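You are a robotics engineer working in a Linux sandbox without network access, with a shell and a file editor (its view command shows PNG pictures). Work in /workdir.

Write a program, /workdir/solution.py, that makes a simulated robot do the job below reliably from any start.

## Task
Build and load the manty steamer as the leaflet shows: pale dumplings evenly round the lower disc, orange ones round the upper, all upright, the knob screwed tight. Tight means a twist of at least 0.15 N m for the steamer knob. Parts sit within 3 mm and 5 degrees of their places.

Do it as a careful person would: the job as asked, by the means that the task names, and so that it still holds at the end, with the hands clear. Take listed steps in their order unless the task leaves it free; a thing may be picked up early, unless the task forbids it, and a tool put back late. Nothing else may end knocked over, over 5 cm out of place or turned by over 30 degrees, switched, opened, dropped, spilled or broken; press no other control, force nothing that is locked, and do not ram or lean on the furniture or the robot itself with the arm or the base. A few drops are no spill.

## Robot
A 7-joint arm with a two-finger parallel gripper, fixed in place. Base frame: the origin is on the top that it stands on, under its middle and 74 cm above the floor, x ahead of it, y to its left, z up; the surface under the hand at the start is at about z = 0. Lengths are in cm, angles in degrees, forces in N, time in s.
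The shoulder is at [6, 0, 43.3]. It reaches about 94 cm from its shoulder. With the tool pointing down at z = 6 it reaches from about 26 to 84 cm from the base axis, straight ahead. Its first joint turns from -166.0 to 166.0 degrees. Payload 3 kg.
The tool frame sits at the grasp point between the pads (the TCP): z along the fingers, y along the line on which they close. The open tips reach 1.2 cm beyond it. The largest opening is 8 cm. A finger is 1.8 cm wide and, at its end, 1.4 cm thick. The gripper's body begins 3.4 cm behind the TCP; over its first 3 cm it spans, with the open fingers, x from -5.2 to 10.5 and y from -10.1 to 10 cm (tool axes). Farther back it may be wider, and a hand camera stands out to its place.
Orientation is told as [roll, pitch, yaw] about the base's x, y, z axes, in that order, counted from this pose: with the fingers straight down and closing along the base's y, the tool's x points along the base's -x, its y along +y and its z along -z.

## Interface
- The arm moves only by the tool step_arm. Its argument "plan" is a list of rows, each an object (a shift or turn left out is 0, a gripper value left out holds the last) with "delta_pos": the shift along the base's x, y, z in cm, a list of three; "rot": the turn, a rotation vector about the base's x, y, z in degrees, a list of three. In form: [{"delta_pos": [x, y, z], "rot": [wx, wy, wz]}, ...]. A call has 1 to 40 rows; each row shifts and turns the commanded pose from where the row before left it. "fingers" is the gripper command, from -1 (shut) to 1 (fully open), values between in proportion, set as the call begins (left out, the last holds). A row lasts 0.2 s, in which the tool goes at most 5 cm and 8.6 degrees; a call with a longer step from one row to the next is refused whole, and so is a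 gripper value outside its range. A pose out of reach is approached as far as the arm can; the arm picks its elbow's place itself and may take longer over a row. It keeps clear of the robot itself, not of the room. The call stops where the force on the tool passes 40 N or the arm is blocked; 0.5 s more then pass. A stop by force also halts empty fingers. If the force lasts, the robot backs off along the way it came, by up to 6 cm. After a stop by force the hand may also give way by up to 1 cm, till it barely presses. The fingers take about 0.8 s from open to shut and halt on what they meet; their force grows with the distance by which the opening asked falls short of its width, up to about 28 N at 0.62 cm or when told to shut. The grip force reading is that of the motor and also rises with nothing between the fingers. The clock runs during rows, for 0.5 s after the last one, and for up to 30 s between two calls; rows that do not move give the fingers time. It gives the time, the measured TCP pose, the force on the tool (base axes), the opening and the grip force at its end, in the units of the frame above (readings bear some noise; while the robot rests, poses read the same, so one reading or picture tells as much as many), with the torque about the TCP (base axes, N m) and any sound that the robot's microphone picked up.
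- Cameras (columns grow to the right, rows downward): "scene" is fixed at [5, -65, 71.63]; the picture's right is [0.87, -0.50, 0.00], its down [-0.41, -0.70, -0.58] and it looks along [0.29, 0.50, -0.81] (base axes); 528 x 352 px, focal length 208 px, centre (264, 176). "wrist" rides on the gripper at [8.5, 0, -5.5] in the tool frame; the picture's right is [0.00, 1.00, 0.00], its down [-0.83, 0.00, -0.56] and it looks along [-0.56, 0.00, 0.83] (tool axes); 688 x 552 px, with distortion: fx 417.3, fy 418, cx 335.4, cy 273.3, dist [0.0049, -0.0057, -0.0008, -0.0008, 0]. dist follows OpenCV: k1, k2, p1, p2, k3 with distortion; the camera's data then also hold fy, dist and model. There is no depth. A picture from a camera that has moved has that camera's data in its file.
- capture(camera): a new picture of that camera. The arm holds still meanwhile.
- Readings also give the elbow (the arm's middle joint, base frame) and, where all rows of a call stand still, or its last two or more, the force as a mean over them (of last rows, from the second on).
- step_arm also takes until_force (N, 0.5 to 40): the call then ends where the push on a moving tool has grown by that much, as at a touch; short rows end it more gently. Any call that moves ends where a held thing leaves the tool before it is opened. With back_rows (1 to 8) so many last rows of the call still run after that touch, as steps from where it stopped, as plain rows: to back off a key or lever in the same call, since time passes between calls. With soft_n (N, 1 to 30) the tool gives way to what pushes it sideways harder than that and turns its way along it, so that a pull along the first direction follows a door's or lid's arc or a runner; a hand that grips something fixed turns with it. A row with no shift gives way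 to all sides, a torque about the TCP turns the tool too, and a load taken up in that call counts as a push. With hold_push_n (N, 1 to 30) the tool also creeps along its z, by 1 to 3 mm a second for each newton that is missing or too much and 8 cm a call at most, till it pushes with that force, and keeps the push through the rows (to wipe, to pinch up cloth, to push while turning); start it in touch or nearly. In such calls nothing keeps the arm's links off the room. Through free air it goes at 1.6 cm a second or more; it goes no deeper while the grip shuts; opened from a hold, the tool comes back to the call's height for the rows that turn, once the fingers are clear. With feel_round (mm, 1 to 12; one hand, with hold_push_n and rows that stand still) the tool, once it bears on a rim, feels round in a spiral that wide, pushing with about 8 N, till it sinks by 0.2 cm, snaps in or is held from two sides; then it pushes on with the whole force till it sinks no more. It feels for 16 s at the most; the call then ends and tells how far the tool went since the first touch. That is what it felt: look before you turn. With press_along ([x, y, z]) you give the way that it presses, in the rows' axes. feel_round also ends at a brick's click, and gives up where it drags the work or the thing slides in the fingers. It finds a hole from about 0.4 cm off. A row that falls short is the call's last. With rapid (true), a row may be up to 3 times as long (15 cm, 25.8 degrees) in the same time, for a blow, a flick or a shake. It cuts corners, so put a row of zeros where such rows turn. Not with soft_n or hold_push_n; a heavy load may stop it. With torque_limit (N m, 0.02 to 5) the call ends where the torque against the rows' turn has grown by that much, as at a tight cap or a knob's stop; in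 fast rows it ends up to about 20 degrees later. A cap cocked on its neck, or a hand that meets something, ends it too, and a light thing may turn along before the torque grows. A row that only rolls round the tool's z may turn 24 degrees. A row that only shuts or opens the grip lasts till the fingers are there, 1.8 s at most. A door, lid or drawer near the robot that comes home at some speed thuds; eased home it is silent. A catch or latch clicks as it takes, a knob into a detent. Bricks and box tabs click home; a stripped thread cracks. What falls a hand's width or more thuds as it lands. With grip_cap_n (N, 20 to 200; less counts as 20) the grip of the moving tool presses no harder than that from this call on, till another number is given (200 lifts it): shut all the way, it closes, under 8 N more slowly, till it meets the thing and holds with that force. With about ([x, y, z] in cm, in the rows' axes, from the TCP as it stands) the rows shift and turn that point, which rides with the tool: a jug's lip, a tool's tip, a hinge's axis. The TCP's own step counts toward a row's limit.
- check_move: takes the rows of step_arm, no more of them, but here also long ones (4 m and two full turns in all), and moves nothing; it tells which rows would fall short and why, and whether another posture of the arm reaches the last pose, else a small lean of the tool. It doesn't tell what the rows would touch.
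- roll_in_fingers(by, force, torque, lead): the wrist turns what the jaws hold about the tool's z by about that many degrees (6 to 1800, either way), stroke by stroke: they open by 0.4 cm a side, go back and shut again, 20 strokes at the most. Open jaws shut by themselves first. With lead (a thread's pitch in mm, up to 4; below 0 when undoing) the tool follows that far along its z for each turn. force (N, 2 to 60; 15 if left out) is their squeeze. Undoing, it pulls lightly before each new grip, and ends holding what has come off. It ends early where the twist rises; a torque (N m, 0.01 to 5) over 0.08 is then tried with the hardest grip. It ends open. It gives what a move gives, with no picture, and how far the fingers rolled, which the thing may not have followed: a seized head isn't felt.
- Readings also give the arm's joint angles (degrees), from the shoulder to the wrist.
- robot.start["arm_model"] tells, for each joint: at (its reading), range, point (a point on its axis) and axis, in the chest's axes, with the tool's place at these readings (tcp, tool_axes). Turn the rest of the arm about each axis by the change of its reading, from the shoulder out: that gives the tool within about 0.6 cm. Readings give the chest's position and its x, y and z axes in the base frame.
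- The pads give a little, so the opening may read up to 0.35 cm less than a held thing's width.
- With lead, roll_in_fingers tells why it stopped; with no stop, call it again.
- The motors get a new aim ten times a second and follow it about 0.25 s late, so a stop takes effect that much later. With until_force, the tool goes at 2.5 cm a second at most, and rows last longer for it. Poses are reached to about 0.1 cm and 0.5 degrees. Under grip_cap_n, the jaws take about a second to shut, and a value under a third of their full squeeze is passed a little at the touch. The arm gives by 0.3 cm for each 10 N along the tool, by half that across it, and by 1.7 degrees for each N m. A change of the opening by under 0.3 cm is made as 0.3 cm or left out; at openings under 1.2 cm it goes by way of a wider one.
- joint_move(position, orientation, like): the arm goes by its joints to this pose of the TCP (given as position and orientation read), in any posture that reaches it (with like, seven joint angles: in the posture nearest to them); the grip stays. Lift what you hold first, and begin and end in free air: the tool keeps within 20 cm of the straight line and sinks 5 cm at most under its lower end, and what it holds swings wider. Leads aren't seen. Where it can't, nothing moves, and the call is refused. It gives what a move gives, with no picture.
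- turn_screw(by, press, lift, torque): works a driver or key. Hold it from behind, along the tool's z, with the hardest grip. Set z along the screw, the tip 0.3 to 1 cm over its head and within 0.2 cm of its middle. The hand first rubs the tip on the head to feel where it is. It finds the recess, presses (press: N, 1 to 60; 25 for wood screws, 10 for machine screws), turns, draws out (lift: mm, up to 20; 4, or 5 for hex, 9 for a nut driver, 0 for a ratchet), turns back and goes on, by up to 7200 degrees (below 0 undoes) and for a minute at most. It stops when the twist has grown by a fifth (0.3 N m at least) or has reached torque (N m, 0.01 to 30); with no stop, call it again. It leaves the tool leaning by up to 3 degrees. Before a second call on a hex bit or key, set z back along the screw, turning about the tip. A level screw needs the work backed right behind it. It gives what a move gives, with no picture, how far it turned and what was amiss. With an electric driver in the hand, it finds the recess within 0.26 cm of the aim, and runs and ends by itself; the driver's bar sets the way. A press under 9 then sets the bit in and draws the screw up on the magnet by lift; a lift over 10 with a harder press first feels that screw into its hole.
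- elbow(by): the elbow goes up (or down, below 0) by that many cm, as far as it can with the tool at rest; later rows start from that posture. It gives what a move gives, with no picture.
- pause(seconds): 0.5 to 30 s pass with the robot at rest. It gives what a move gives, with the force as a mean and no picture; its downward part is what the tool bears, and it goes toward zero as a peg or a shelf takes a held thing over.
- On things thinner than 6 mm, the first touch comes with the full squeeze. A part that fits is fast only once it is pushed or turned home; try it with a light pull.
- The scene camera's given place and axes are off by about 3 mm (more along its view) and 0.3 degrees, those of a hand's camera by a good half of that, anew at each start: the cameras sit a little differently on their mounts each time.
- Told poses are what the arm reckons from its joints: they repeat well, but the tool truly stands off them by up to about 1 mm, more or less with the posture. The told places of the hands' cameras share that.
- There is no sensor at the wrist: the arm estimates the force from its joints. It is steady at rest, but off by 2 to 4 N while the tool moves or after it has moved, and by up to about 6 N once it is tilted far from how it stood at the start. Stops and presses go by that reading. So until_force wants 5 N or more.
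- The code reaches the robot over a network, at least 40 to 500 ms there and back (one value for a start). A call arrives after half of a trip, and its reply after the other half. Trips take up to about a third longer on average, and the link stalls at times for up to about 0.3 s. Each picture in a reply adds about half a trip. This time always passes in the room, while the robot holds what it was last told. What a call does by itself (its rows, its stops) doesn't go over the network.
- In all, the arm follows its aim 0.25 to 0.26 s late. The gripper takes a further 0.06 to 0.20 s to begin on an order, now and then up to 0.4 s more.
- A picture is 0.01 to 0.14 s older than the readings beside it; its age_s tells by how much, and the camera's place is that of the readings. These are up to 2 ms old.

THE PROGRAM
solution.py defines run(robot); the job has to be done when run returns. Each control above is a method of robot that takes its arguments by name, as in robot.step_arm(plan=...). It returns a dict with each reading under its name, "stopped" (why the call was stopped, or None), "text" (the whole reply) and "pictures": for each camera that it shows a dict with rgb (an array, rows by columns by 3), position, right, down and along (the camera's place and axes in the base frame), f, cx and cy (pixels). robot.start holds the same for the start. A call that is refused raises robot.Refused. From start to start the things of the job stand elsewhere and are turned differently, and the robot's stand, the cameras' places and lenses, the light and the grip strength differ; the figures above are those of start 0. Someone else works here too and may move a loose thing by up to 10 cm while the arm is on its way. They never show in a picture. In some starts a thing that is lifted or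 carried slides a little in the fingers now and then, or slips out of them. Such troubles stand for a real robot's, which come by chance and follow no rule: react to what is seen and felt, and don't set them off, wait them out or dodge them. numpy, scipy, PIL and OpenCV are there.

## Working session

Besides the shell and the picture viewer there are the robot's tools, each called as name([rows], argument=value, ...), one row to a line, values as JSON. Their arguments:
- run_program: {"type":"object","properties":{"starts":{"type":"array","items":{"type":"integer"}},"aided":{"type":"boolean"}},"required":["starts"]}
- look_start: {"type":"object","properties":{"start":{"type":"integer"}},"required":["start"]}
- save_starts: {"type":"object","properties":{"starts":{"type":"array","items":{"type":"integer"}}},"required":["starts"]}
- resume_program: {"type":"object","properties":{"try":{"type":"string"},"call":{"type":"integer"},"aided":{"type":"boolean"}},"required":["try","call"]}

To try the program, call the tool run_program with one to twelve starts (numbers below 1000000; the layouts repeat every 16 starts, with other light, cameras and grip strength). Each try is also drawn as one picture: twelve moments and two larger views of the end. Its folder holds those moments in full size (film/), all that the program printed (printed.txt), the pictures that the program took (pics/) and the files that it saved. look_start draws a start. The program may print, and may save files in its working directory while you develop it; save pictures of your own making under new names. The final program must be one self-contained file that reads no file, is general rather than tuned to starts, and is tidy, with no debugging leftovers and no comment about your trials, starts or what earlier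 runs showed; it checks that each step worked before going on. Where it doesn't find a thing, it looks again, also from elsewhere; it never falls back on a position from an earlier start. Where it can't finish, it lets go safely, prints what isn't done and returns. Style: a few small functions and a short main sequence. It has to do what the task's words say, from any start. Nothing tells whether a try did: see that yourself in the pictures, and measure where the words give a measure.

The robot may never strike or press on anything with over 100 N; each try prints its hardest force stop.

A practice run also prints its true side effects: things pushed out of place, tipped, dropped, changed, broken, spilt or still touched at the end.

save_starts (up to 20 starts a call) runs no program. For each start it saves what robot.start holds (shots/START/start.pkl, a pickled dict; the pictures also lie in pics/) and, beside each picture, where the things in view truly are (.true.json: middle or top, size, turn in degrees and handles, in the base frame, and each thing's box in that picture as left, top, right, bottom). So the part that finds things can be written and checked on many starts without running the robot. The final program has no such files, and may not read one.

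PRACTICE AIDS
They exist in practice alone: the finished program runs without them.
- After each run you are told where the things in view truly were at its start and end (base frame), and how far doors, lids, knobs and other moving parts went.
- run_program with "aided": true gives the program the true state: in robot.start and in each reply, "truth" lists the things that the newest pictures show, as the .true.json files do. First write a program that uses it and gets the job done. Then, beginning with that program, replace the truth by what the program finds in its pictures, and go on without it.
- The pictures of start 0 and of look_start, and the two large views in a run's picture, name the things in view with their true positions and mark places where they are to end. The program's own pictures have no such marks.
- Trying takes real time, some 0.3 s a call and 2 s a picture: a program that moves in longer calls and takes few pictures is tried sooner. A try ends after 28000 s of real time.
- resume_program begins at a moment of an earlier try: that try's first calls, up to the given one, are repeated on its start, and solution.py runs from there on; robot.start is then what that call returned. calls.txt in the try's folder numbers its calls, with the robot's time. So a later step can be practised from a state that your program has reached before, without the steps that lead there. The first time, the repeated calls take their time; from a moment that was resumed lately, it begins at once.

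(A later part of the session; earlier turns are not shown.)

View /workdir/runs/038_start27/film.png

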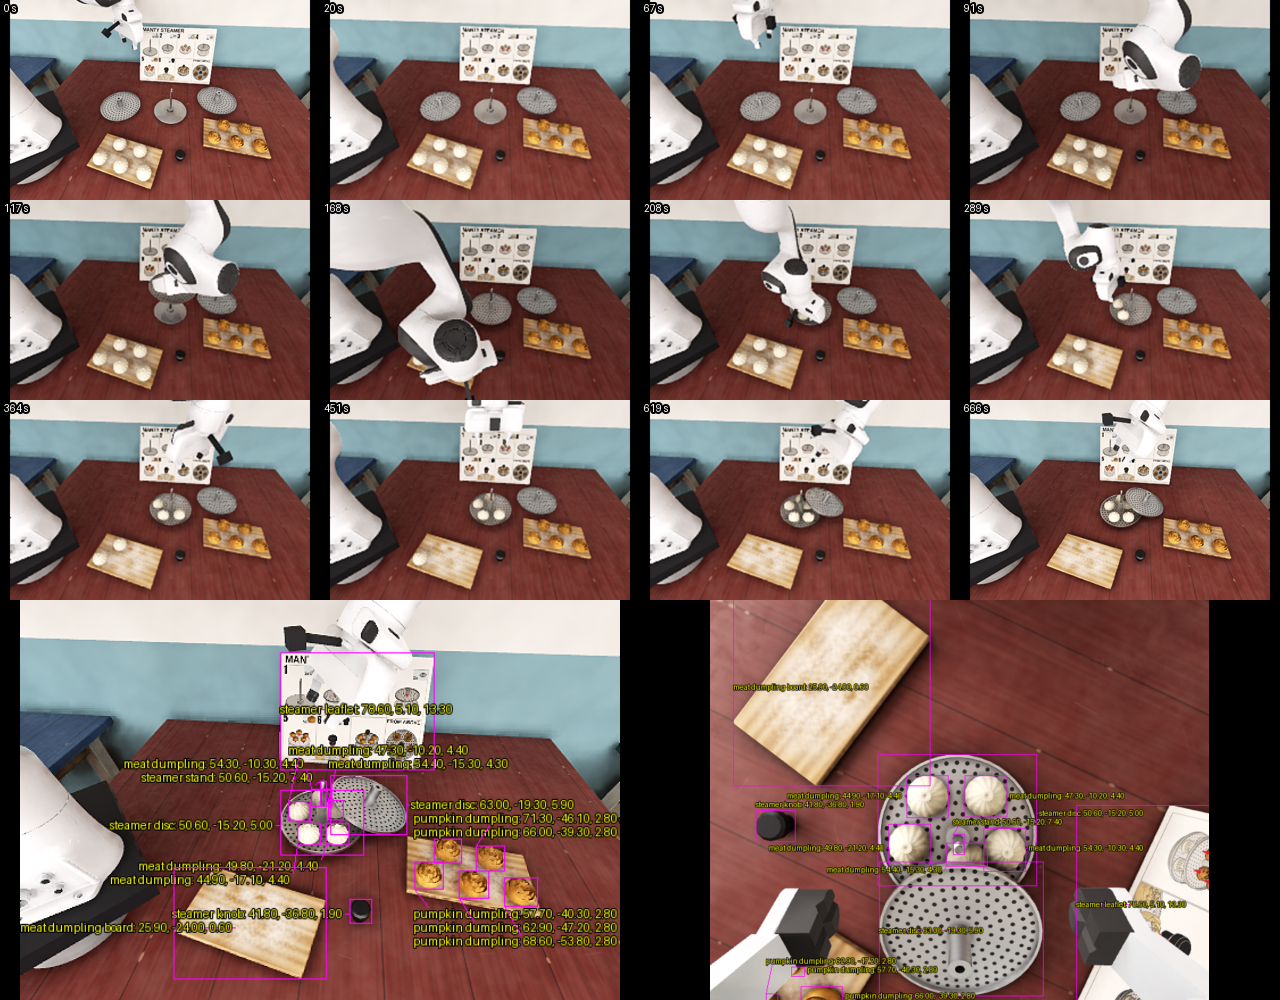

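```bash
cd /workdir && wc -l src/*.py && cat src/a_head.py src/b_vision.py
```

```text
  118 src/a_head.py
  173 src/b_vision.py
  154 src/c_arm.py
  242 src/d_plan.py
  116 src/e_find.py
  323 src/f_job.py
   56 src/z_dev.py
 1182 total
"""Build and load the manty steamer: disc, pale dumplings, disc, orange dumplings, knob.

Lengths are in cm and angles in degrees, in the robot's base frame unless said otherwise.
"""
from copy import copy
from dataclasses import dataclass
from itertools import islice

import cv2
import numpy as np
from scipy.ndimage import binary_opening, distance_transform_edt
from scipy.optimize import least_squares
from scipy.spatial import Delaunay
from scipy.spatial.transform import Rotation, Slerp

UP = np.array([0.0, 0.0, 1.0])
DOWN = np.diag([-1.0, 1.0, -1.0])  # the tool's axes at orientation zero


# ---------------------------------------------------------------- the parts

@dataclass(eq=False)
class Kind:
    """A round part. Colours are told as the logarithms of green, red/green and green/blue."""
    name: str
    count: int
    profile: list  # (radius, height) of the circles that span its outline
    solids: list  # (inner radius, outer radius, height) of the tubes that the hand has to miss
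    contrast: tuple  # the mix of colours in which it is brighter than its surroundings
    colours: tuple  # the lowest and highest colours inside its outline
    grip_height: float = 0.0
    opening: float = 0.0  # of the fingers, to pass over it
    soft: bool = False

    @property
    def radius(self):
        return max(self.profile)[0]


@dataclass(eq=False)
class Thing:
    kind: Kind
    at: np.ndarray  # the middle of its foot
    fixed: bool = False  # it has its place on the steamer for good
    short: float = 0.0  # how far the fingers stop short of their usual grip on it


STEEL = (4.0, -0.2, -0.2), (6.0, 0.25, 0.3)
STAND = Kind("stand", 1, [(8.03, 0.8)], [(0, 8.0, 0.8), (0, 0.5, 14.8)], (0, -1, 0), STEEL)
DISC = Kind("disc", 2, [(10.0, 0.1), (10.0, 1.2)], [(9.6, 10.0, 1.2), (0, 1.3, 5.6)], (0, -1, 0), STEEL,
            4.5, 5.0)
PALE = Kind("pale dumpling", 5, [(2.1, 0.1), (2.53, 0.6), (2.57, 1.1), (2.33, 1.95), (1.75, 2.7), (0.65, 3.7)],
            [(0, 2.55, 2.0), (0, 1.6, 3.7)], (0.7, -2, 0), ((4.3, -0.15, -0.05), (6.0, 0.2, 0.35)), 1.5, 6.2, True)
ORANGE = Kind("orange dumpling", 5, [(2.15, 0.2), (2.45, 0.5), (2.54, 1.2), (2.45, 2.1), (1.95, 2.8), (1.0, 3.2)],
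              [(0, 2.55, 3.2)], (0, 0, 1), ((3.3, 0.2, 0.6), (5.6, 0.8, 2.0)), 1.5, 6.2, True)
KNOB = Kind("knob", 1, [(1.2, 0.0), (1.87, 2.0), (1.87, 3.3), (1.55, 3.7)], [(0, 1.9, 3.7)], (-0.4, -1, 0),
            ((0.0, -0.2, -0.3), (4.5, 0.22, 0.3)), 3.0, 5.6)
KINDS = STAND, DISC, KNOB, ORANGE, PALE

BOARD_TOP = 1.2
SEATS = 2.2, 7.8, 13.4  # where the lower disc, the upper disc and the knob rest on the rod
ROD_TOP = 14.8
DISC_FLOOR = 0.35
HOLE_RINGS = np.array([2.536, 3.894, 5.263, 6.624, 7.989, 9.078])  # radii of a disc's perforations
RING = 6.2  # radius of the circle of dumplings on the leaflet
BRIM = 5.33  # the opening at which the fingers stand just off a dumpling
SLACK = 0.22  # a dumpling that is farther from its slot is set again
KNOB_SLIDE = 0.72  # how far the knob goes down the rod before its thread bites
PITCH = 1.25  # of the thread, in mm
STROKE = 100  # how far the knob is turned with one grip
TWIST = 0.25  # N m, at which the knob counts as seated
REACH = 105.0  # no part lies farther from the robot


def polar(radius, angle, z=0.0):
    radius, angle, z = np.broadcast_arrays(radius, np.radians(angle), z)
    return np.stack([radius * np.cos(angle), radius * np.sin(angle), z], -1)


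def bearing(v):
    return np.degrees(np.arctan2(v[..., 1], v[..., 0]))


def span(v):
    """The level length of a vector."""
    return np.hypot(v[..., 0], v[..., 1])


def wrap(angle):
    return (angle + 180) % 360 - 180


def turn(vector):
    return Rotation.from_rotvec(vector, degrees=True).as_matrix()


def attitude(heading, tilt):
    """Tool axes for a grip whose fingers close along a level line; a positive tilt raises the camera."""
    angles = np.stack(np.broadcast_arrays(heading, tilt), -1)
    return Rotation.from_euler("ZY", angles, degrees=True).as_matrix() @ DOWN


def circles(profile, step):
    return np.concatenate([polar(radius, np.arange(0, 360, step), z) for radius, z in profile])


def level_grid(middle, reach, step):
    steps = step * np.arange(-int(reach / step), int(reach / step) + 1)
    return middle + np.stack(np.meshgrid(steps, steps, 0.0), -1)[:, :, 0]


def finger_points(opening):
    """Points round both fingers, in tool axes."""
    sections = [(1.2, 1.4), (0.2, 1.4), (-0.8, 1.5), (-2.1, 2.1), (-3.4, 2.7)]
    return np.array([[x, side * (opening / 2 + y), z] for side in (-1, 1) for z, thickness in sections
                     for x in (-0.9, 0.0, 0.9) for y in np.linspace(0, thickness, 4)])


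# ---------------------------------------------------------------- seeing

class View:
    """A picture of the wrist camera, freed of distortion, and the pose that it was taken from."""

    def __init__(self, picture, tcp, tool, opening, mount):
        self.picture, self.tool = picture, tool
        self.lens = np.array([[picture["f"], 0, picture["cx"]], [0, picture.get("fy", picture["f"]), picture["cy"]],
                              [0, 0, 1.0]])
        rgb = cv2.undistort(np.float32(picture["rgb"]), self.lens, np.array(picture.get("dist", np.zeros(5))))
        red, green, blue = cv2.split(np.log(cv2.GaussianBlur(rgb, (0, 0), 0.8) + 8))
        self.colour = cv2.merge([green, red - green, green - blue])
        self.correct(mount)
        hidden = np.zeros(green.shape, np.uint8)
        for finger in np.split(tcp + finger_points(opening) @ tool.T, 2):
            cv2.fillConvexPoly(hidden, cv2.convexHull(np.int32(self.project(finger))), 1)
        hidden = cv2.dilate(hidden, np.ones((25, 25), np.uint8))
        hidden[:3] = hidden[-3:] = hidden[:, :3] = hidden[:, -3:] = 1
        self.colour[hidden > 0] = np.nan

    def correct(self, mount):
        """Allow for the camera's shift and turn on its mount (six numbers, in tool axes)."""
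        self.origin = self.picture["position"] + self.tool @ mount[:3]
        self.axes = np.array([self.picture[k] for k in ("right", "down", "along")]) @ turn(self.tool @ mount[3:]).T

    def project(self, points):
        image = (points - self.origin) @ (self.lens @ self.axes).T
        return image[..., :2] / np.maximum(image[..., 2:], 1e-3)

    def on_plane(self, pixels, point, normal=UP):
        rays = np.c_[pixels, np.ones(len(pixels))] @ np.linalg.inv(self.lens @ self.axes).T
        return self.origin + rays * ((point - self.origin) @ normal / (rays @ normal))[:, None]

    def sample(self, pixels):
        """The colours at a table of pixels; NaN outside the picture and on the fingers."""
        return cv2.remap(self.colour, np.float32(np.clip(pixels, -9, 9999)), None, cv2.INTER_LINEAR,
                         borderValue=(np.nan,) * 3)

    def from_above(self, middle, reach, cell):
        """A level square of points round this middle, and the colours that they show in."""
        points = level_grid(middle, reach, cell)
        return points, self.sample(self.project(points))


def colour_gap(first, second):
    return np.linalg.norm((first - second) * [1, 3, 2], axis=-1)


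def outline(view, kind, at):
    """Points of the kind's outline, from its foot, and their outward directions in the picture."""
    points = circles(kind.profile, 3)
    outward = polar(1.0, np.arange(0, 360, 6))[:, :2]
    return points[np.argmax(view.project(at + points) @ outward.T, 0)], outward


def edge_score(view, kind, feet):
    """How well the outline is borne out, up to 1, at each of some places close together."""
    points, outward = outline(view, kind, feet.mean(0))
    pixels = view.project(feet[:, None] + points)
    across, along = (colour_gap(view.sample(pixels - step), view.sample(pixels + step)) ** 2
                     for step in (2 * outward, 2 * outward[:, ::-1] * [1, -1]))
    seen = np.isfinite(across + along).sum(1)
    return np.nansum((across - along) / (across + along + 0.01), 1) / np.maximum(seen, 0.7 * len(points))


def snap_to_edges(view, kind, at):
    """Shift a place by a few pixels so that the outline lies on the picture's edges."""
    points, outward = outline(view, kind, at)
    pixels, offsets = view.project(at + points), np.arange(-6, 6.1, 0.5)
    colours = view.sample(pixels[:, None] + offsets[:, None] * outward[:, None])
    gap = np.nan_to_num(colour_gap(colours[:, :-4], colours[:, 4:]))
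    weight = np.clip(gap.max(1) / 0.15, 0, 1) * np.isfinite(colours).all((1, 2))
    edges = pixels + offsets[2:-2][gap.argmax(1), None] * outward

    def misfit(shift):
        return weight * ((view.project(at + [*shift, 0] + points) - edges) * outward).sum(1)
    return at + [*least_squares(misfit, np.zeros(2), loss="soft_l1").x, 0]


def fit_outline(view, kind, near, reach):
    """The best place for the kind within reach of a guess at the same height, and its score."""
    for width, step in ((reach, 0.12), (0.45, 0.05)):
        feet = level_grid(near, width, step).reshape(-1, 3)
        near = feet[edge_score(view, kind, feet).argmax()]
    at = snap_to_edges(view, kind, near)
    inside = view.sample(view.project(at + circles(kind.profile, 15) * [0.6, 0.6, 1])[None])[0]
    inside = inside[np.isfinite(inside[:, 0])]
    lowest, highest = kind.colours
    fitting = ((inside > lowest) & (inside < highest)).all(1)
    return at, edge_score(view, kind, at[None])[0] if len(inside) and fitting.mean() > 0.6 else 0.0


def round_spots(view, kind, level):
    """Rough places all over the picture where something as wide as the kind stands on this level."""
    (radius, height), cell = max(kind.profile), 0.25
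    grid, colours = view.from_above(np.r_[view.origin[:2], level + height], 70, cell)
    flat = cv2.GaussianBlur(colours @ np.float32(kind.contrast), (0, 0), 1)
    slope = np.nan_to_num(np.stack(np.gradient(flat)))
    slope /= np.sqrt((slope ** 2).sum(0) + 0.03 ** 2)
    size = int(radius / cell) + 3
    offset = np.mgrid[-size:size + 1, -size:size + 1]
    distance = np.maximum(np.hypot(*offset), 1)
    ring = np.exp(-(distance - radius / cell) ** 2)
    votes = -sum(cv2.filter2D(s, -1, o / distance * ring / ring.sum()) for s, o in zip(slope, offset))
    peaks = (votes > 0.45) & (votes == cv2.dilate(votes, np.ones((9, 9), np.uint8)))
    return grid[peaks] - height * UP


def holes(view, floor, reach):
    """The pixels of dark spots as large as a disc's holes, on a level floor within reach of this point."""
    cell = 0.05
    points, colours = view.from_above(floor, reach, cell)
    shade = np.nan_to_num(colours[..., 0], nan=0.0)
    dark = cv2.morphologyEx(shade, cv2.MORPH_BLACKHAT, cv2.getStructuringElement(cv2.MORPH_ELLIPSE, (19, 19)))
    _, _, stats, middles = cv2.connectedComponentsWithStats(np.uint8((dark > 0.5) | (shade == 0)))
    width, height, area = stats[:, 2:].T
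    middles = middles[(area > 25) & (area < 170) & (area > 0.55 * width * height)]
    return view.project(points[0, 0] + cell * np.c_[middles, np.zeros(len(middles))])


def ring_misfit(view, pixels, floor, normal=UP):
    """How far each spot lies from the nearest ring of holes of a disc whose floor has this middle."""
    radii = np.linalg.norm(view.on_plane(pixels, floor, normal) - floor, axis=1)
    return radii - HOLE_RINGS[np.abs(radii[:, None] - HOLE_RINGS).argmin(1)]


def fit_disc(view, near, reach=1.5):
    """A disc's foot, its axis and the pixels of its holes, from a guess of the foot; None if it isn't there."""
    floor = near + DISC_FLOOR * UP
    pixels = holes(view, floor, reach + 10)
    spots = view.on_plane(pixels, floor)
    for width, step in ((reach, 0.25), (0.3, 0.1)):
        floors = level_grid(floor, width, step).reshape(-1, 3)
        off = np.abs(span(spots - floors[:, None])[..., None] - HOLE_RINGS).min(-1)
        floor = floors[np.exp(-(off / 0.25) ** 2).sum(1).argmax()]
    if (span(spots - floor) < 9.5).sum() < 25:
        return None

    def pose(x):
        return floor + x[:3], turn([*x[3:], 0]) @ UP
    x = np.zeros(5)
    for slack in (0.15, 0.03):
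        x = least_squares(lambda x: ring_misfit(view, pixels, *pose(x)), x, loss="arctan", f_scale=slack).x
    floor, axis = pose(x)
    good = np.abs(ring_misfit(view, pixels, floor, axis)) < 0.04
    on_disc = np.linalg.norm(view.on_plane(pixels, floor, axis) - floor, axis=1) < 9.4
    if good.sum() < max(25, 0.5 * on_disc.sum()) or np.linalg.norm(x[:3]) > 2.5:
        return None
    return floor - DISC_FLOOR * axis, axis, pixels[good]


def in_sight(view, kind, at):
    """Whether nearly all of a thing's outline would show in the picture."""
    points, _ = outline(view, kind, at)
    return np.isfinite(view.sample(view.project(at + points)[None])[0, :, 0]).mean() > 0.85


def sightings(views, kind, levels, ground):
    """Places where the views agree on a thing of the kind, the surest first, each after its score.

    It is sought on these levels, and ground(views, spot) tells what it would really stand on.
    """
    found = []
    for view, spot in [(view, spot) for view in views for level in levels for spot in round_spots(view, kind, level)]:
        spot = view.on_plane(view.project(spot[None]), ground(views, spot) * UP)[0]
        if span(spot) > REACH or any(span(spot - at) < 1.0 for _, at in found):
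            continue
        at, score = fit_outline(view, kind, spot, 1.5)
        if score > 0.55 and in_sight(view, kind, at) and abs(ground(views, at) - at[2]) < 0.1:
            nearest = sorted((v for v in views if in_sight(v, kind, at)), key=lambda v: span(v.origin - at))
            fits = sorted((fit_outline(v, kind, at, 1.2) for v in nearest[:3]), key=lambda fit: -fit[1])[:2]
            found.append((sum(score for _, score in fits) / (len(fits) + 0.05), fits[0][0]))
    return sorted(found, key=lambda sighting: -sighting[0])
```

```bash
cd /workdir && cat src/c_arm.py src/d_plan.py
```

```text
# ---------------------------------------------------------------- the arm

class Setback(Exception):
    """A step did not go as planned."""


class Kinematics:
    """The arm's model; every method takes a batch of postures or poses."""

    def __init__(self, start):
        model = start["arm_model"]
        self.at = np.array(model["at"])
        self.axes = np.array(model["axis"]) / np.linalg.norm(model["axis"], axis=1, keepdims=True)
        self.points = np.array(model["point"] + [model["tcp"]]) + start["chest position"]
        self.tool = Rotation.from_matrix(np.transpose(model["tool_axes"])).as_matrix()
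        self.low, self.high = np.transpose(model["range"])
        self.shoulder = self.points[0]

    def forward(self, q):
        """The joints' points followed by the TCP, the joints' axes, and the tool's axes."""
        frame = np.broadcast_to(np.eye(3), (len(q), 3, 3))
        points, axes = [np.broadcast_to(self.shoulder, (len(q), 3))], []
        for j in range(7):
            axes.append(frame @ self.axes[j])
            frame = frame @ turn((q[:, j, None] - self.at[j]) * self.axes[j])
            points.append(points[-1] + frame @ (self.points[j + 1] - self.points[j]))
        return np.stack(points, 1), np.stack(axes, 1), frame @ self.tool

    def solve(self, tcp, tool, q, rounds, elbow_up=0.0):
        """Postures near q for these poses, and whether they reach them."""
        for left in range(rounds, -1, -1):
            points, axes, now = self.forward(q)
            error = np.c_[(tcp - points[:, 7]) / 30, Rotation.from_matrix(tool @ now.swapaxes(1, 2)).as_rotvec()]
            if not left:
                return q, np.linalg.norm(error, axis=1) < 0.003
            effect = np.concatenate([np.cross(axes, points[:, 7:] - points[:, :7]) / 30, axes], 2)
            used = (2 * q - self.low - self.high) / (self.high - self.low)
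            step = -(0.15 * used ** 9 + elbow_up * used * [0, 0, 0.3, 0, 0.05, 0, 0]) * (left > 4)
            damping = (3e-4 + 0.05 * (error ** 2).sum(1))[:, None, None] * np.eye(6)
            rest = error[..., None] - effect.swapaxes(1, 2) @ step[..., None]
            step = step + (effect @ np.linalg.solve(effect.swapaxes(1, 2) @ effect + damping, rest))[..., 0]
            step /= np.maximum(1, np.abs(step).max(1, keepdims=True) / 0.4)
            q = np.clip(q + np.degrees(step), self.low + 2, self.high - 2)

    def posture(self, tcp, tool):
        """Postures with the elbow up for these poses, and whether they reach them."""
        q = np.tile([0.0, 25, 0, 115, 0, 35, 0], (len(tool), 1))
        q[:, 0] = bearing(tcp - 20 * tool[:, :, 2] - self.shoulder)
        q[:, 6] = wrap(q[:, 0] - bearing(tool[:, :, 1]) + 135) - 45
        return self.solve(tcp, tool, q, 35, elbow_up=1.0)

    def margin(self, q):
        return np.minimum(q - self.low, self.high - q).min(-1)


def rows_through(tcps, turns):
    rots = (turns[1:] * turns[:-1].inv()).as_rotvec(degrees=True)
    return [{"delta_pos": shift.tolist(), "rot": rot.tolist()} for shift, rot in zip(np.diff(tcps, axis=0), rots)]


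class Arm:
    """The robot's controls, in absolute poses."""

    def __init__(self, robot):
        self.robot, self.model = robot, Kinematics(robot.start)
        self.mount = np.zeros(6)
        self.load, self.trail = None, []  # the thing in the fingers, and the poses since it was gripped
        self.note(robot.start)

    def note(self, reply):
        self.reply, self.tcp, self.opening = reply, np.array(reply["position"]), reply["gripper_width"]
        self.tool = Rotation.from_euler("xyz", reply["orientation"], degrees=True).as_matrix() @ DOWN
        self.q = np.array(reply["joint angles"])
        return reply["stopped"]

    def follow(self, tcps, tools, speed=3.5, **options):
        """Glide through these poses at up to so many cm a row; tells how many of them it has left behind."""
        way = np.vstack([self.tcp, tcps])
        turns = Rotation.from_matrix(np.concatenate([[self.tool], tools]))
        rows = np.maximum(np.linalg.norm(np.diff(way, axis=0), axis=1) / speed,
                          np.degrees((turns[1:] * turns[:-1].inv()).magnitude()) / 7.5)
        marks = np.r_[0, np.cumsum(rows + 1e-6)]
        for begin, end in zip(*[np.linspace(0, marks[-1], int(marks[-1] / 24) + 2)[k:] for k in (0, 1)]):
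            s = np.linspace(0, 1, int(1.5 * (end - begin)) + 4)
            s = np.clip(begin + (end - begin) * s * s * (3 - 2 * s), 0, marks[-1])
            plan = rows_through(np.transpose([np.interp(s, marks, column) for column in way.T]), Slerp(marks, turns)(s))
            if self.note(self.robot.step_arm(plan=plan, **options)):
                break
        behind = (np.linalg.norm(way - self.tcp, axis=1) + 5 * (turns * Rotation.from_matrix(self.tool.T)).magnitude()).argmin()
        self.trail += list(zip(way, turns.as_matrix()))[:behind + 1]
        return behind

    def move(self, tcp, **options):
        self.follow([tcp], [self.tool], **options)

    def go(self, tcps, tools, **options):
        """Like follow, for a way that has to be gone to its end. A lightly held load may pass for lost."""
        tcps, tools = np.reshape(tcps, (-1, 3)), np.reshape(tools, (-1, 3, 3))
        for _ in range(8):
            behind = min(self.follow(tcps, tools, **options), len(tcps) - 1)
            stopped = self.reply["stopped"]
            if not (stopped and "left the tool" in stopped and self.holds()):
                break
            tcps, tools = tcps[behind:], tools[behind:]
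        if stopped or np.linalg.norm(self.tcp - tcps[-1]) > 1.0:
            raise Setback(stopped or "the arm fell short")

    def can_go(self, tcps, tools):
        plan = rows_through(np.vstack([self.tcp, tcps]), Rotation.from_matrix(np.concatenate([[self.tool], tools])))
        return "fall short" not in self.robot.check_move(plan=plan)["text"]

    def settle(self, tcp, tool):
        """Take out what a move has left of the way to a pose."""
        for _ in range(3):
            if np.linalg.norm(tcp - self.tcp) < 0.04 and np.abs(tool - self.tool).max() < 0.004:
                break
            self.go(tcp, tool, speed=1.0)

    def swing(self, tcp, tool, q):
        """Go by the joints to a pose high over the table."""
        orientation = Rotation.from_matrix(tool @ DOWN).as_euler("xyz", degrees=True)
        try:
            stopped = self.note(self.robot.joint_move(position=tcp.tolist(), orientation=orientation.tolist(),
                                                      like=q.tolist()))
        except self.robot.Refused as refusal:
            stopped = str(refusal)
        if stopped:
            raise Setback(stopped)

    def fingers(self, opening, cap=20):
        self.note(self.robot.step_arm(plan=[{}], fingers=opening / 4 - 1, grip_cap_n=cap))

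    def rest(self):
        self.note(self.robot.step_arm(plan=[{}]))
        return self.reply

    def holds(self):
        """Whether the load is between the fingers."""
        if self.load and self.load.kind.soft:
            grip = np.mean([self.rest()["grasp_force"] for _ in range(6)])
            log('     holds', grip, self.opening)
            return grip > 0.22
        return bool(self.load) and self.rest()["gripper_width"] > 2.0

    def open(self, opening):
        if abs(opening - self.opening) > 0.25:
            self.fingers(opening)
            self.rest()

    def look(self):
        picture = self.robot.capture(camera="wrist")["pictures"]["wrist"]
        return View(picture, self.tcp, self.tool, self.opening, self.mount)


# ---------------------------------------------------------------- finding a way

def box_points(low, high):
    """Points on a box's faces."""
    ticks = [np.linspace(a, b, int((b - a) / 1.4) + 2) for a, b in zip(low, high)]
    points = np.stack(np.meshgrid(*ticks), -1).reshape(-1, 3)
    return points[((points == low) | (points == high)).any(1)]


HAND = np.vstack([  # in tool axes: the palm, the box on its back, the camera, its stalk and the flange
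    box_points((-2.05, -10.1, -9.8), (2.05, 10.1, -3.4)),
    box_points((-5.2, -1.6, -8.2), (-3.0, 1.6, -4.8)),
    box_points((-1.2, -1.3, -2.35), (1.2, 1.3, 0.0)) @ turn([0, -34, 0]).T + [8.25, 0, -5.65],
    np.linspace((3.0, 0, -8.5), (7.0, 0, -7.0), 4),
    polar(4.4, np.arange(0, 360, 20), -10.7)])
WRIST = np.array([[0, 0, -14.5, 4.6], [0, 0, -20, 4.6], [0, 0, -25, 4.6], [-4.4, -4.4, -13.4, 2.9]])  # balls
PLATE = np.array([[-18.7, -12.7, 7.3], [14.2, 21.2, 9.7]])  # that the arm stands on
COLUMN = np.array([[6.0, 0.0, 8.5, 50.0], [-1.0, 0.0, 10.0, 24.0]])  # the arm's foot: x, y, radius and top
CELLS = np.dstack([*np.mgrid[-70:130, -130:130], np.zeros((200, 260))])  # of the table's maps
CAMERA = np.array([8.5, 0, -5.5])  # in tool axes
ALL_TILTS = -50, -42, -35, -28, -20, -10, 0, 10, 20, 30, 37, 44, 51
ATTEMPTS = 14
HOVER = 7.0  # how far before a grip the hand stops to look
HIGH = 32.0  # from this height up the hand is clear of everything on the table
GATE = 14.0  # a low load goes round the rod at this distance


def look_up(chart, points):
    cell = np.clip(np.int32(points - CELLS[0, 0] + 0.5), 0, np.subtract(CELLS.shape, 1))
    return chart[cell[..., 0], cell[..., 1]]


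class Table:
    """What is known of the table and the things on it."""

    def __init__(self):
        self.things = []
        self.phase = 0.0  # the bearing of the rings' first slot
        self.room = None  # how far each cell is from anything tall
        self.top_room = None  # how far it is from the end of the bare top

    def all(self, kind):
        return [thing for thing in self.things if thing.kind is kind]

    def loose(self, kind):
        return [thing for thing in self.all(kind) if not thing.fixed]

    @property
    def rod(self):
        return self.all(STAND)[0].at

    @property
    def top(self):
        """The highest disc on the rod, or else the stand."""
        return max(self.all(STAND) + [disc for disc in self.all(DISC) if disc.fixed], key=lambda thing: thing.at[2])

    def on_steamer(self, thing):
        return thing.kind is STAND or span(thing.at - self.rod) < 10 and thing.at[2] >= SEATS[0]

    def close_stack(self):
        """A part has gone on the rod: all that is on the steamer by now stays as it is."""
        for thing in self.things:
            thing.fixed = self.on_steamer(thing)

    def ground(self, views, spot):
        """The height of what a small thing at this spot stands on: a disc, a board or the red table."""
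        under = [disc.at[2] + DISC_FLOOR for disc in self.all(DISC) if span(spot - disc.at) < 9.5]
        ring = spot * [1, 1, 0] + circles([(3.3, BOARD_TOP)], 10)
        red = np.array([view.sample(view.project(ring[None])) for view in views]) @ [0, 1, -1]
        return max(under) if under else 0.0 if (red > 0.35).sum() > (red < 0.35).sum() else BOARD_TOP

    def room_among_things(self, things):
        return np.min([span(CELLS - thing.at) - thing.kind.radius for thing in things], 0)

    def make_maps(self, views):
        """What hides the reddish table or floor in every view, and is no part, is tall; the top lies among the parts."""
        colours = np.array([view.sample(view.project(CELLS)) for view in views])
        open_view = [cv2.morphologyEx(np.uint8(red > 0.22), cv2.MORPH_OPEN, np.ones((5, 5))) for red in colours[..., 1]]
        tall = (np.isfinite(colours[..., 1]).sum(0) > 1) & ~np.any(open_view, 0)
        tall &= (CELLS[..., 0] > PLATE[1, 0] + 1) | (np.abs(CELLS[..., 1]) > 32)
        tall &= self.room_among_things(self.things) > 3
        self.room = np.minimum(distance_transform_edt(~binary_opening(tall, np.ones((7, 7)))), 99)
        outlines = np.vstack([thing.at + circles(thing.kind.profile, 30) for thing in self.things])
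        among = Delaunay(outlines[:, :2]).find_simplex(CELLS[..., :2]) >= 0
        bare = (colours @ [0, 1, -1] > 0.35).any(0) | (self.room_among_things(self.all(DISC)) < 1)
        self.top_room = distance_transform_edt(bare & among)

    def free_places(self, shoulder):
        """A few places on the bare top that are easy to work at, the best first."""
        room = np.minimum(self.top_room + 2, self.room_among_things(self.things))
        merit = np.minimum(room, 10) + np.minimum(span(CELLS - self.rod), 26) / 2
        merit = np.where(room > 6, merit - np.abs(span(CELLS - shoulder) - 50) / 5, -np.inf)
        for _ in range(3):
            if np.isfinite(merit.max()):
                place = CELLS.reshape(-1, 3)[merit.argmax()]
                merit[span(CELLS - place) < 12] = -np.inf
                yield place

    def distance(self, points, without=None):
        """From each point to the nearest obstacle but the table top."""
        nearest = look_up(self.room, points) - 1.0
        beyond = np.maximum(PLATE[0] - points, points - PLATE[1])
        nearest = np.minimum(nearest, np.linalg.norm(np.maximum(beyond, 0), axis=-1))
        tubes = [(*thing.at[:2], inner, outer, thing.at[2] + height) for thing in self.things
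                 for inner, outer, height in thing.kind.solids if thing is not without or inner]
        for x, y, inner, outer, top in tubes:
            low = points[..., 2] < top + 4
            radius, z = span(points[low] - [x, y, 0]), points[low][:, 2]
            aside = np.maximum(np.maximum(radius - outer, inner - radius), 0)
            nearest[low] = np.minimum(nearest[low], np.hypot(aside, np.maximum(z - top, 0)))
        return nearest

    def clearance(self, model, q, opening, thing, floor=0.0):
        """The least room round the fingers, hand and forearm in each posture, not counting the thing."""
        joints, axes, tool = model.forward(q)

        def placed(points):
            return joints[:, 7:] + points @ tool.swapaxes(1, 2)
        elbow, wrist = joints[:, 3:4], joints[:, 4:5]
        body = np.concatenate([placed(HAND), placed(WRIST[:, :3]), wrist + axes[:, 5:6] * [[-4], [4]],
                               wrist + (elbow - wrist) * [[0.2], [0.4]]], 1)
        radii = np.r_[np.zeros(len(HAND)), WRIST[:, 3], [6.0] * 4]
        floor = np.where(look_up(self.top_room, body) > 2, floor, max(floor, BOARD_TOP))
        room = np.minimum(self.distance(body, thing), body[..., 2] - floor)
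        for x, y, radius, top in COLUMN:
            room = np.minimum(room, np.maximum(span(body - [x, y, 0]) - radius, body[..., 2] - top))
        fingers = self.distance(placed(finger_points(opening)), thing) + 0.3
        camera = span(placed(CAMERA[None]) - model.shoulder) - 11.5  # the robot keeps it well off itself
        return np.hstack([room - radii, fingers, camera]).min(1)


@dataclass
class Route:
    """A way to take a thing and bring it over its goal, as poses of the hand."""
    thing: Thing
    goal: np.ndarray
    tcps: np.ndarray
    tools: np.ndarray
    posture: np.ndarray  # at the high pose before the grip
    cost: float


def grip_point(thing, foot, tool):
    """Where the TCP holds a thing: as low as the fingertips allow."""
    tips = 1.2 * np.abs(tool[..., 2, 2]) + 0.9 * np.abs(tool[..., 2, 0])
    return foot + np.maximum(thing.kind.grip_height, tips + 0.3)[..., None] * UP - thing.short * tool[..., 2]


def high_point(model, tcp, tool):
    """A place high over this one where the arm is at ease with the tool held that way."""
    wrist = tcp - 20 * tool[..., 2] - model.shoulder
    outward = np.clip(span(wrist), 40, 58) - span(wrist)
    return tcp * [1, 1, 0] + polar(outward, bearing(wrist), HIGH)


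def carry_way(start, goal, rod, level):
    """Places of a load's foot, from over the start to over the goal; a goal beside the rod is met from outside."""
    corners = [start, goal]
    if 1 < span(goal - rod) < GATE and span(goal - start) > 3:
        first, radius = bearing(start - rod), GATE if level < goal[2] + 4.5 else RING + 1
        corners[1:1] = rod + polar(radius, first + np.linspace(0, wrap(bearing(goal - rod) - first), 9))
    marks = np.r_[0, np.cumsum(span(np.diff(corners, axis=0)) + 1e-6)]
    along = np.linspace(0, marks[-1], 21)
    return np.stack([np.interp(along, marks, np.array(corners)[:, k]) for k in (0, 1)] + [along * 0 + level], -1)


def strain(model, q, reached, clearance):
    """A cost for postures that are cramped or near a joint's limit; infinite for those that won't do."""
    cost = 6 * np.maximum(2.0 - clearance, 0) ** 2 + (np.maximum(16 - model.margin(q), 0) / 5) ** 2
    cost += (np.maximum(42 - q[:, 3], 0) / 5) ** 2 + (q[:, 2] / 60) ** 2
    return np.where(reached & (clearance > 0.45), cost, np.inf)


def rate_grips(model, table, thing, foot, tools):
    """The postures that hold the thing with its foot at this place, and their costs."""
    q, reached = model.posture(grip_point(thing, foot, tools), tools)
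    clearance = np.zeros(len(q))
    clearance[reached] = table.clearance(model, q[reached], thing.kind.opening, thing, foot[2])
    return q, strain(model, q, reached, clearance)


def rate_way(model, table, thing, q, tcps, tools):
    """Track some ways, each from its posture: the last postures and the worst cost on each way."""
    worst = np.zeros(len(q))
    for tcp, tool in zip(tcps.swapaxes(0, 1), tools.swapaxes(0, 1)):
        q, reached = model.solve(tcp, tool, q, 6)
        worst = np.maximum(worst, strain(model, q, reached, table.clearance(model, q, thing.kind.opening, thing)))
    return q, worst


def rate_exit(model, table, thing, q, foot, tools):
    """Rate the way between a grip and the high pose."""
    grips = grip_point(thing, foot, tools)
    hovers = grips - HOVER * tools[:, :, 2]
    way = np.concatenate([np.linspace(grips, hovers, 4)[1:], np.linspace(hovers, high_point(model, hovers, tools), 6)])
    return rate_way(model, table, thing, q, way.swapaxes(0, 1), np.repeat(tools[:, None], len(way), 1))


def boxed_in(model, table, thing):
    """Whether the hand could no longer get at a thing once the steamer beside it is built up to its turn."""
    later = copy(table)
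    seats = SEATS[:1 if thing.kind is PALE else 2]
    later.things = table.all(STAND) + [Thing(DISC, table.rod + seat * UP) for seat in seats]
    tools = attitude(*(a.ravel() for a in np.meshgrid(np.arange(0, 360, 7.5), ALL_TILTS)))
    q, cost = rate_grips(model, later, thing, thing.at, tools)
    best = np.argsort(cost)[:20]
    return np.isinf(cost[best] + rate_exit(model, later, thing, q[best], thing.at, tools[best])[1]).all()


def load_way(thing, goal, rod, level, tool, spin):
    """The poses of the hand from the lift of a thing to the level over its goal."""
    lift = thing.at - 2.5 * tool[:, 2] + UP  # back along the tool, from under what overhangs
    feet = np.vstack([lift, carry_way(lift, goal, rod, level)])
    tools = turn(np.clip(np.linspace(-0.05, 1.15, len(feet)), 0, 1)[:, None] * spin * UP) @ tool
    return grip_point(thing, feet, tools), tools


def plan_routes(model, table, thing, goal, tilts, level):
    """Routes that bring a thing's foot to the goal, over at least this level, the easiest first."""
    heading, tilt = (a.ravel() for a in np.meshgrid(np.arange(0, 360, 7.5), tilts))
    tools = attitude(heading, tilt)
    q_take, cost_take = rate_grips(model, table, thing, thing.at, tools)
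    q_put, cost_put = rate_grips(model, table, thing, goal, tools)
    cost = cost_take[:, None] + cost_put + (np.abs(tilt) / 15)[:, None] + np.abs(q_take[:, None] - q_put).sum(-1) / 100
    cost[tilt[:, None] != tilt] = np.inf
    order = np.argsort(cost, axis=None)[:np.isfinite(cost).sum()]
    for batch, extra in [(order[:30], 0), (order[:30], 5), (order[30:330:5], 0), (order[:600:10], 10)]:
        if not len(batch):
            continue
        take, put = np.unravel_index(batch, cost.shape)
        by_joints = (q_put[put] - q_take[take]) @ [1, 0, 1, 0, 0, 0, -1]
        spins = by_joints + wrap(heading[put] - heading[take] - by_joints)
        tcps, held = map(np.array, zip(*[load_way(thing, goal, table.rod, level + extra, tool, spin)
                                         for tool, spin in zip(tools[take], spins)]))
        postures, way_in = rate_exit(model, table, thing, q_take[take], thing.at, tools[take])
        q, carrying = rate_way(model, table, thing, q_take[take], tcps, held)
        descent = grip_point(thing, goal + [2 * UP, 0 * UP], held[:, -2:])
        q, lowering = rate_way(model, table, thing, q, descent, held[:, -2:])
        _, way_out = rate_exit(model, table, thing, q, goal, tools[put])
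        total = cost[take, put] + way_in + np.maximum(carrying, lowering) + way_out
        for i in np.argsort(total)[:np.isfinite(total).sum()][:9:4]:
            yield Route(thing, goal, tcps[i], held[i], postures[i], total[i])
```

```bash
cd /workdir && cat src/e_find.py src/z_dev.py
```

```text
# ---------------------------------------------------------------- taking stock

def rise(arm):
    """Bring the hand up to where it is clear of everything."""
    if arm.tcp[2] < HIGH - 1:
        arm.go(high_point(arm.model, arm.tcp, arm.tool), arm.tool)


def travel(arm, tcp, tool, posture=None):
    """Bring the empty hand to a pose, from above."""
    rise(arm)
    high = tcp if tcp[2] >= HIGH else high_point(arm.model, tcp, tool)
    arm.swing(high, tool, arm.model.posture(high, tool[None])[0][0] if posture is None else posture)
    if tcp[2] < HIGH:
        arm.go(tcp, tool)


def locate(view, thing, reach=1.5):
    """Bring a thing's place up to date from a close picture; tells how far it has changed."""
    if thing.kind is DISC:
        at, axis, _ = fit_disc(view, thing.at, reach) or (None, None, None)
        seen = at is not None and abs(at[2] - thing.at[2]) < 0.6 and span(axis) < 0.07
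        log_seen(view, thing, at, float(seen))
    else:
        at, score = fit_outline(view, thing.kind, thing.at, reach)
        seen = score > (0.3 if span(at - thing.at) < 0.3 else 0.45)
        log_seen(view, thing, at, score)
    if not seen:
        raise Setback(f"the {thing.kind.name} is not where it was")
    change = (at - thing.at) * [1, 1, 0]
    thing.at = thing.at + change
    return change


def locate_steamer(view, table, reach=1.5):
    others = [thing for thing in table.things if table.on_steamer(thing) and thing is not table.top]
    change = locate(view, table.top, reach)
    for thing in others:
        thing.at = thing.at + change


def view_from_above(arm, at, height):
    """A picture straight down on a place."""
    tool = attitude(bearing(at - arm.model.shoulder), 34)
    arm.open(8.0)
    travel(arm, at * [1, 1, 0] + height * UP - tool @ CAMERA * [1, 1, 0], tool)
    return arm.look()


def overview(arm, turned):
    """Pictures of the whole table from high up."""
    views = []
    arm.open(8.0)
    for radius, tilt, azimuths in ((34, 30, range(-72, 73, 36)), (52, 8, range(66, -67, -22))):
        for azimuth in np.add(azimuths, turned):
            travel(arm, arm.model.shoulder * [1, 1, 0] + polar(radius, azimuth, 44), attitude(azimuth, tilt))
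            views.append(arm.look())
    return views


def find_loose_parts(views, table):
    table.things = [thing for thing in table.things if thing.fixed]
    for kind in KINDS:
        if len(table.all(kind)) == kind.count:
            continue
        if kind in (STAND, DISC):
            found = sightings(views, kind, [0.0], lambda views, spot: 0.0)
        else:
            floors = [disc.at[2] + DISC_FLOOR for disc in table.all(DISC) if disc is table.top]
            found = sightings(views, kind, [BOARD_TOP] + floors, table.ground)
        log('found', kind.name, [(round(float(s), 2), *a.round(1).tolist()) for s, a in found][:kind.count + 2] if DEV['surveys'] else [round(float(s), 2) for s, a in found])
        for score, at in found:
            taken = any(np.linalg.norm(at - thing.at) < (10 if kind is DISC else 4) for thing in table.things)
            if score > 0.6 and not taken and len(table.all(kind)) < kind.count:
                table.things.append(Thing(kind, at))
    DEV['surveys'] += 1
    return [kind.name for kind in KINDS if len(table.all(kind)) < kind.count]


def survey(arm, table):
    """Find all the parts; tells the pictures that it took."""
    views = []
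    if any(thing.fixed for thing in table.things):
        views.append(view_from_above(arm, table.rod, 28))
        locate_steamer(views[0], table, reach=11)
    for turned in (0, 11, -11):
        views += overview(arm, turned)
        missing = find_loose_parts(views, table)
        if not missing:
            return views
    raise Setback(f"a {missing[0]} is nowhere to be seen")


def calibrate(arm, table):
    """Find how the camera sits on its mount, from a disc's holes seen from several sides."""
    disc = min(table.all(DISC), key=lambda disc: abs(span(disc.at - arm.model.shoulder) - 45))
    heading, views = bearing(disc.at - arm.model.shoulder), []
    for spin, tilt in ((120, 0), (30, 0), (-60, 0), (0, 45)):
        travel(arm, disc.at + 16 * UP, attitude(heading + spin, tilt))
        views.append(arm.look())
    fits = [fit_disc(view, disc.at) for view in views]
    if not all(fits):
        raise Setback("the disc is not where it was")

    def misfit(x):
        for view in views:
            view.correct(x[:6])
        floor = disc.at + [*x[6:], DISC_FLOOR]
        return np.concatenate([ring_misfit(view, fit[2], floor) for view, fit in zip(views, fits)] + [0.15 * x[:6]])
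    best = least_squares(misfit, np.zeros(8), loss="soft_l1", f_scale=0.03)
    log('calib', best.x, np.std(best.fun))
    if np.std(best.fun) > 0.06:
        raise Setback("the pictures of the disc don't agree")
    arm.mount, disc.at = best.x[:6], disc.at + [*best.x[6:], 0]




# ---------------------------------------------------------------- DEV
import pickle, traceback
np.set_printoptions(precision=2, suppress=True, linewidth=200)
NAMES = {STAND: 'steamer stand', DISC: 'steamer disc', PALE: 'meat dumpling', ORANGE: 'pumpkin dumpling', KNOB: 'steamer knob'}
DEV = dict(truth=[], calls=0, pics=0, views=[], surveys=0)
def log(*a): print(f"[{DEV['calls']}/{DEV['pics']}]", *[round(float(x), 3) if isinstance(x, (float, np.floating)) else x for x in a])
def desc(r): return f"t{np.degrees(np.arcsin(r.tools[0][2,0])):.0f} h{wrap(bearing(r.tools[0][:,1])-90):.0f}>{wrap(bearing(r.tools[-1][:,1])-90):.0f} l{r.tcps[-1][2]:.0f} c{r.cost:.0f}"
def log_held(arm, view):
    foot = arm.tcp - grip_point(arm.load, np.zeros(3), arm.tool); t = truth(arm.load.kind, arm.tcp)
    at, score = fit_outline(view, arm.load.kind, foot, 1.0)
    log('     held', at - foot, score, None if t is None else t - [*foot, 0, 0])
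def truth(kind, near):
    T = [t for t in DEV['truth'] if t['name'] == NAMES[kind]]
    if not T: return None
    t = min(T, key=lambda t: span(np.array(t['centre']) - near))
    return np.array([*t['centre'][:2], t['foot_top_z'][0], t['tilt'], t['yaw']])
def log_seen(view, thing, at, score):
    t = truth(thing.kind, thing.at)
    log('  seen', thing.kind.name, score, at, 'err', None if t is None or at is None else at - t[:3], None if t is None else t[3:])
def cheat(thing):
    t = truth(thing.kind, thing.at)
    if t is not None and np.linalg.norm(t[:3] - thing.at) < .6 and t[3] < 5:
        log('CHEAT'); return t[:3]
SKIP = ('clock','position','orientation','contact_force','moment','gripper_width','grasp_force','joint angles','elbow','chest position','chest axes')
def extra(d): return [l for l in d['text'].split('\n') if l.split(':')[0] not in SKIP and not l.startswith(('joints allow', 'mean force', 'stopped', 'stops so far'))]
def show(arm, tag):
    d = arm.reply
    log('  ', tag, 'F', d['contact_force'], 'M', d['moment'], 'w', d['gripper_width'], 'g', d['grasp_force'], np.int32(d['joint angles']))
class Spy:
    def __init__(s, r): s.r = r; s.start = r.start; s.Refused = r.Refused
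    def __getattr__(s, n):
        def f(**k):
            d = getattr(s.r, n)(**k); DEV['calls'] += 1
            if n == 'capture':
                DEV['pics'] += 1; DEV['truth'] = d.get('truth') or []
            elif n == 'check_move':
                if 'every' not in d['text']: log('      >', d['text'][:150])
            elif d.get('stopped') or extra(d): log('      >', n, d.get('stopped'), extra(d), d['position'] if 'left' in str(d.get('stopped')) else '')
            if n == 'capture':
                for t in DEV['truth']:
                    if t['name'] in NAMES.values() and t['tilt'] > 8 and (key := (t['name'], round(t['tilt'] / 20))) not in DEV:
                        DEV[key] = 1; log('TILTED', t['name'], t['centre'], t['tilt'])
            return d
        return f
_look = Arm.look
def look(s):
    v = _look(s); DEV['views'].append(dict(n=DEV['pics'], tcp=s.tcp, tool=s.tool, opening=s.opening, mount=s.mount, truth=DEV['truth'], pic={k: x for k, x in v.picture.items() if k != 'rgb'})); return v
Arm.look = look
_run = run
def run(robot):
    try: _run(Spy(robot))
    except Exception: log('EXC', traceback.format_exc()[-900:])
    pickle.dump(DEV['views'], open('views.pkl', 'wb'))
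    print('\n' * 3000)
```

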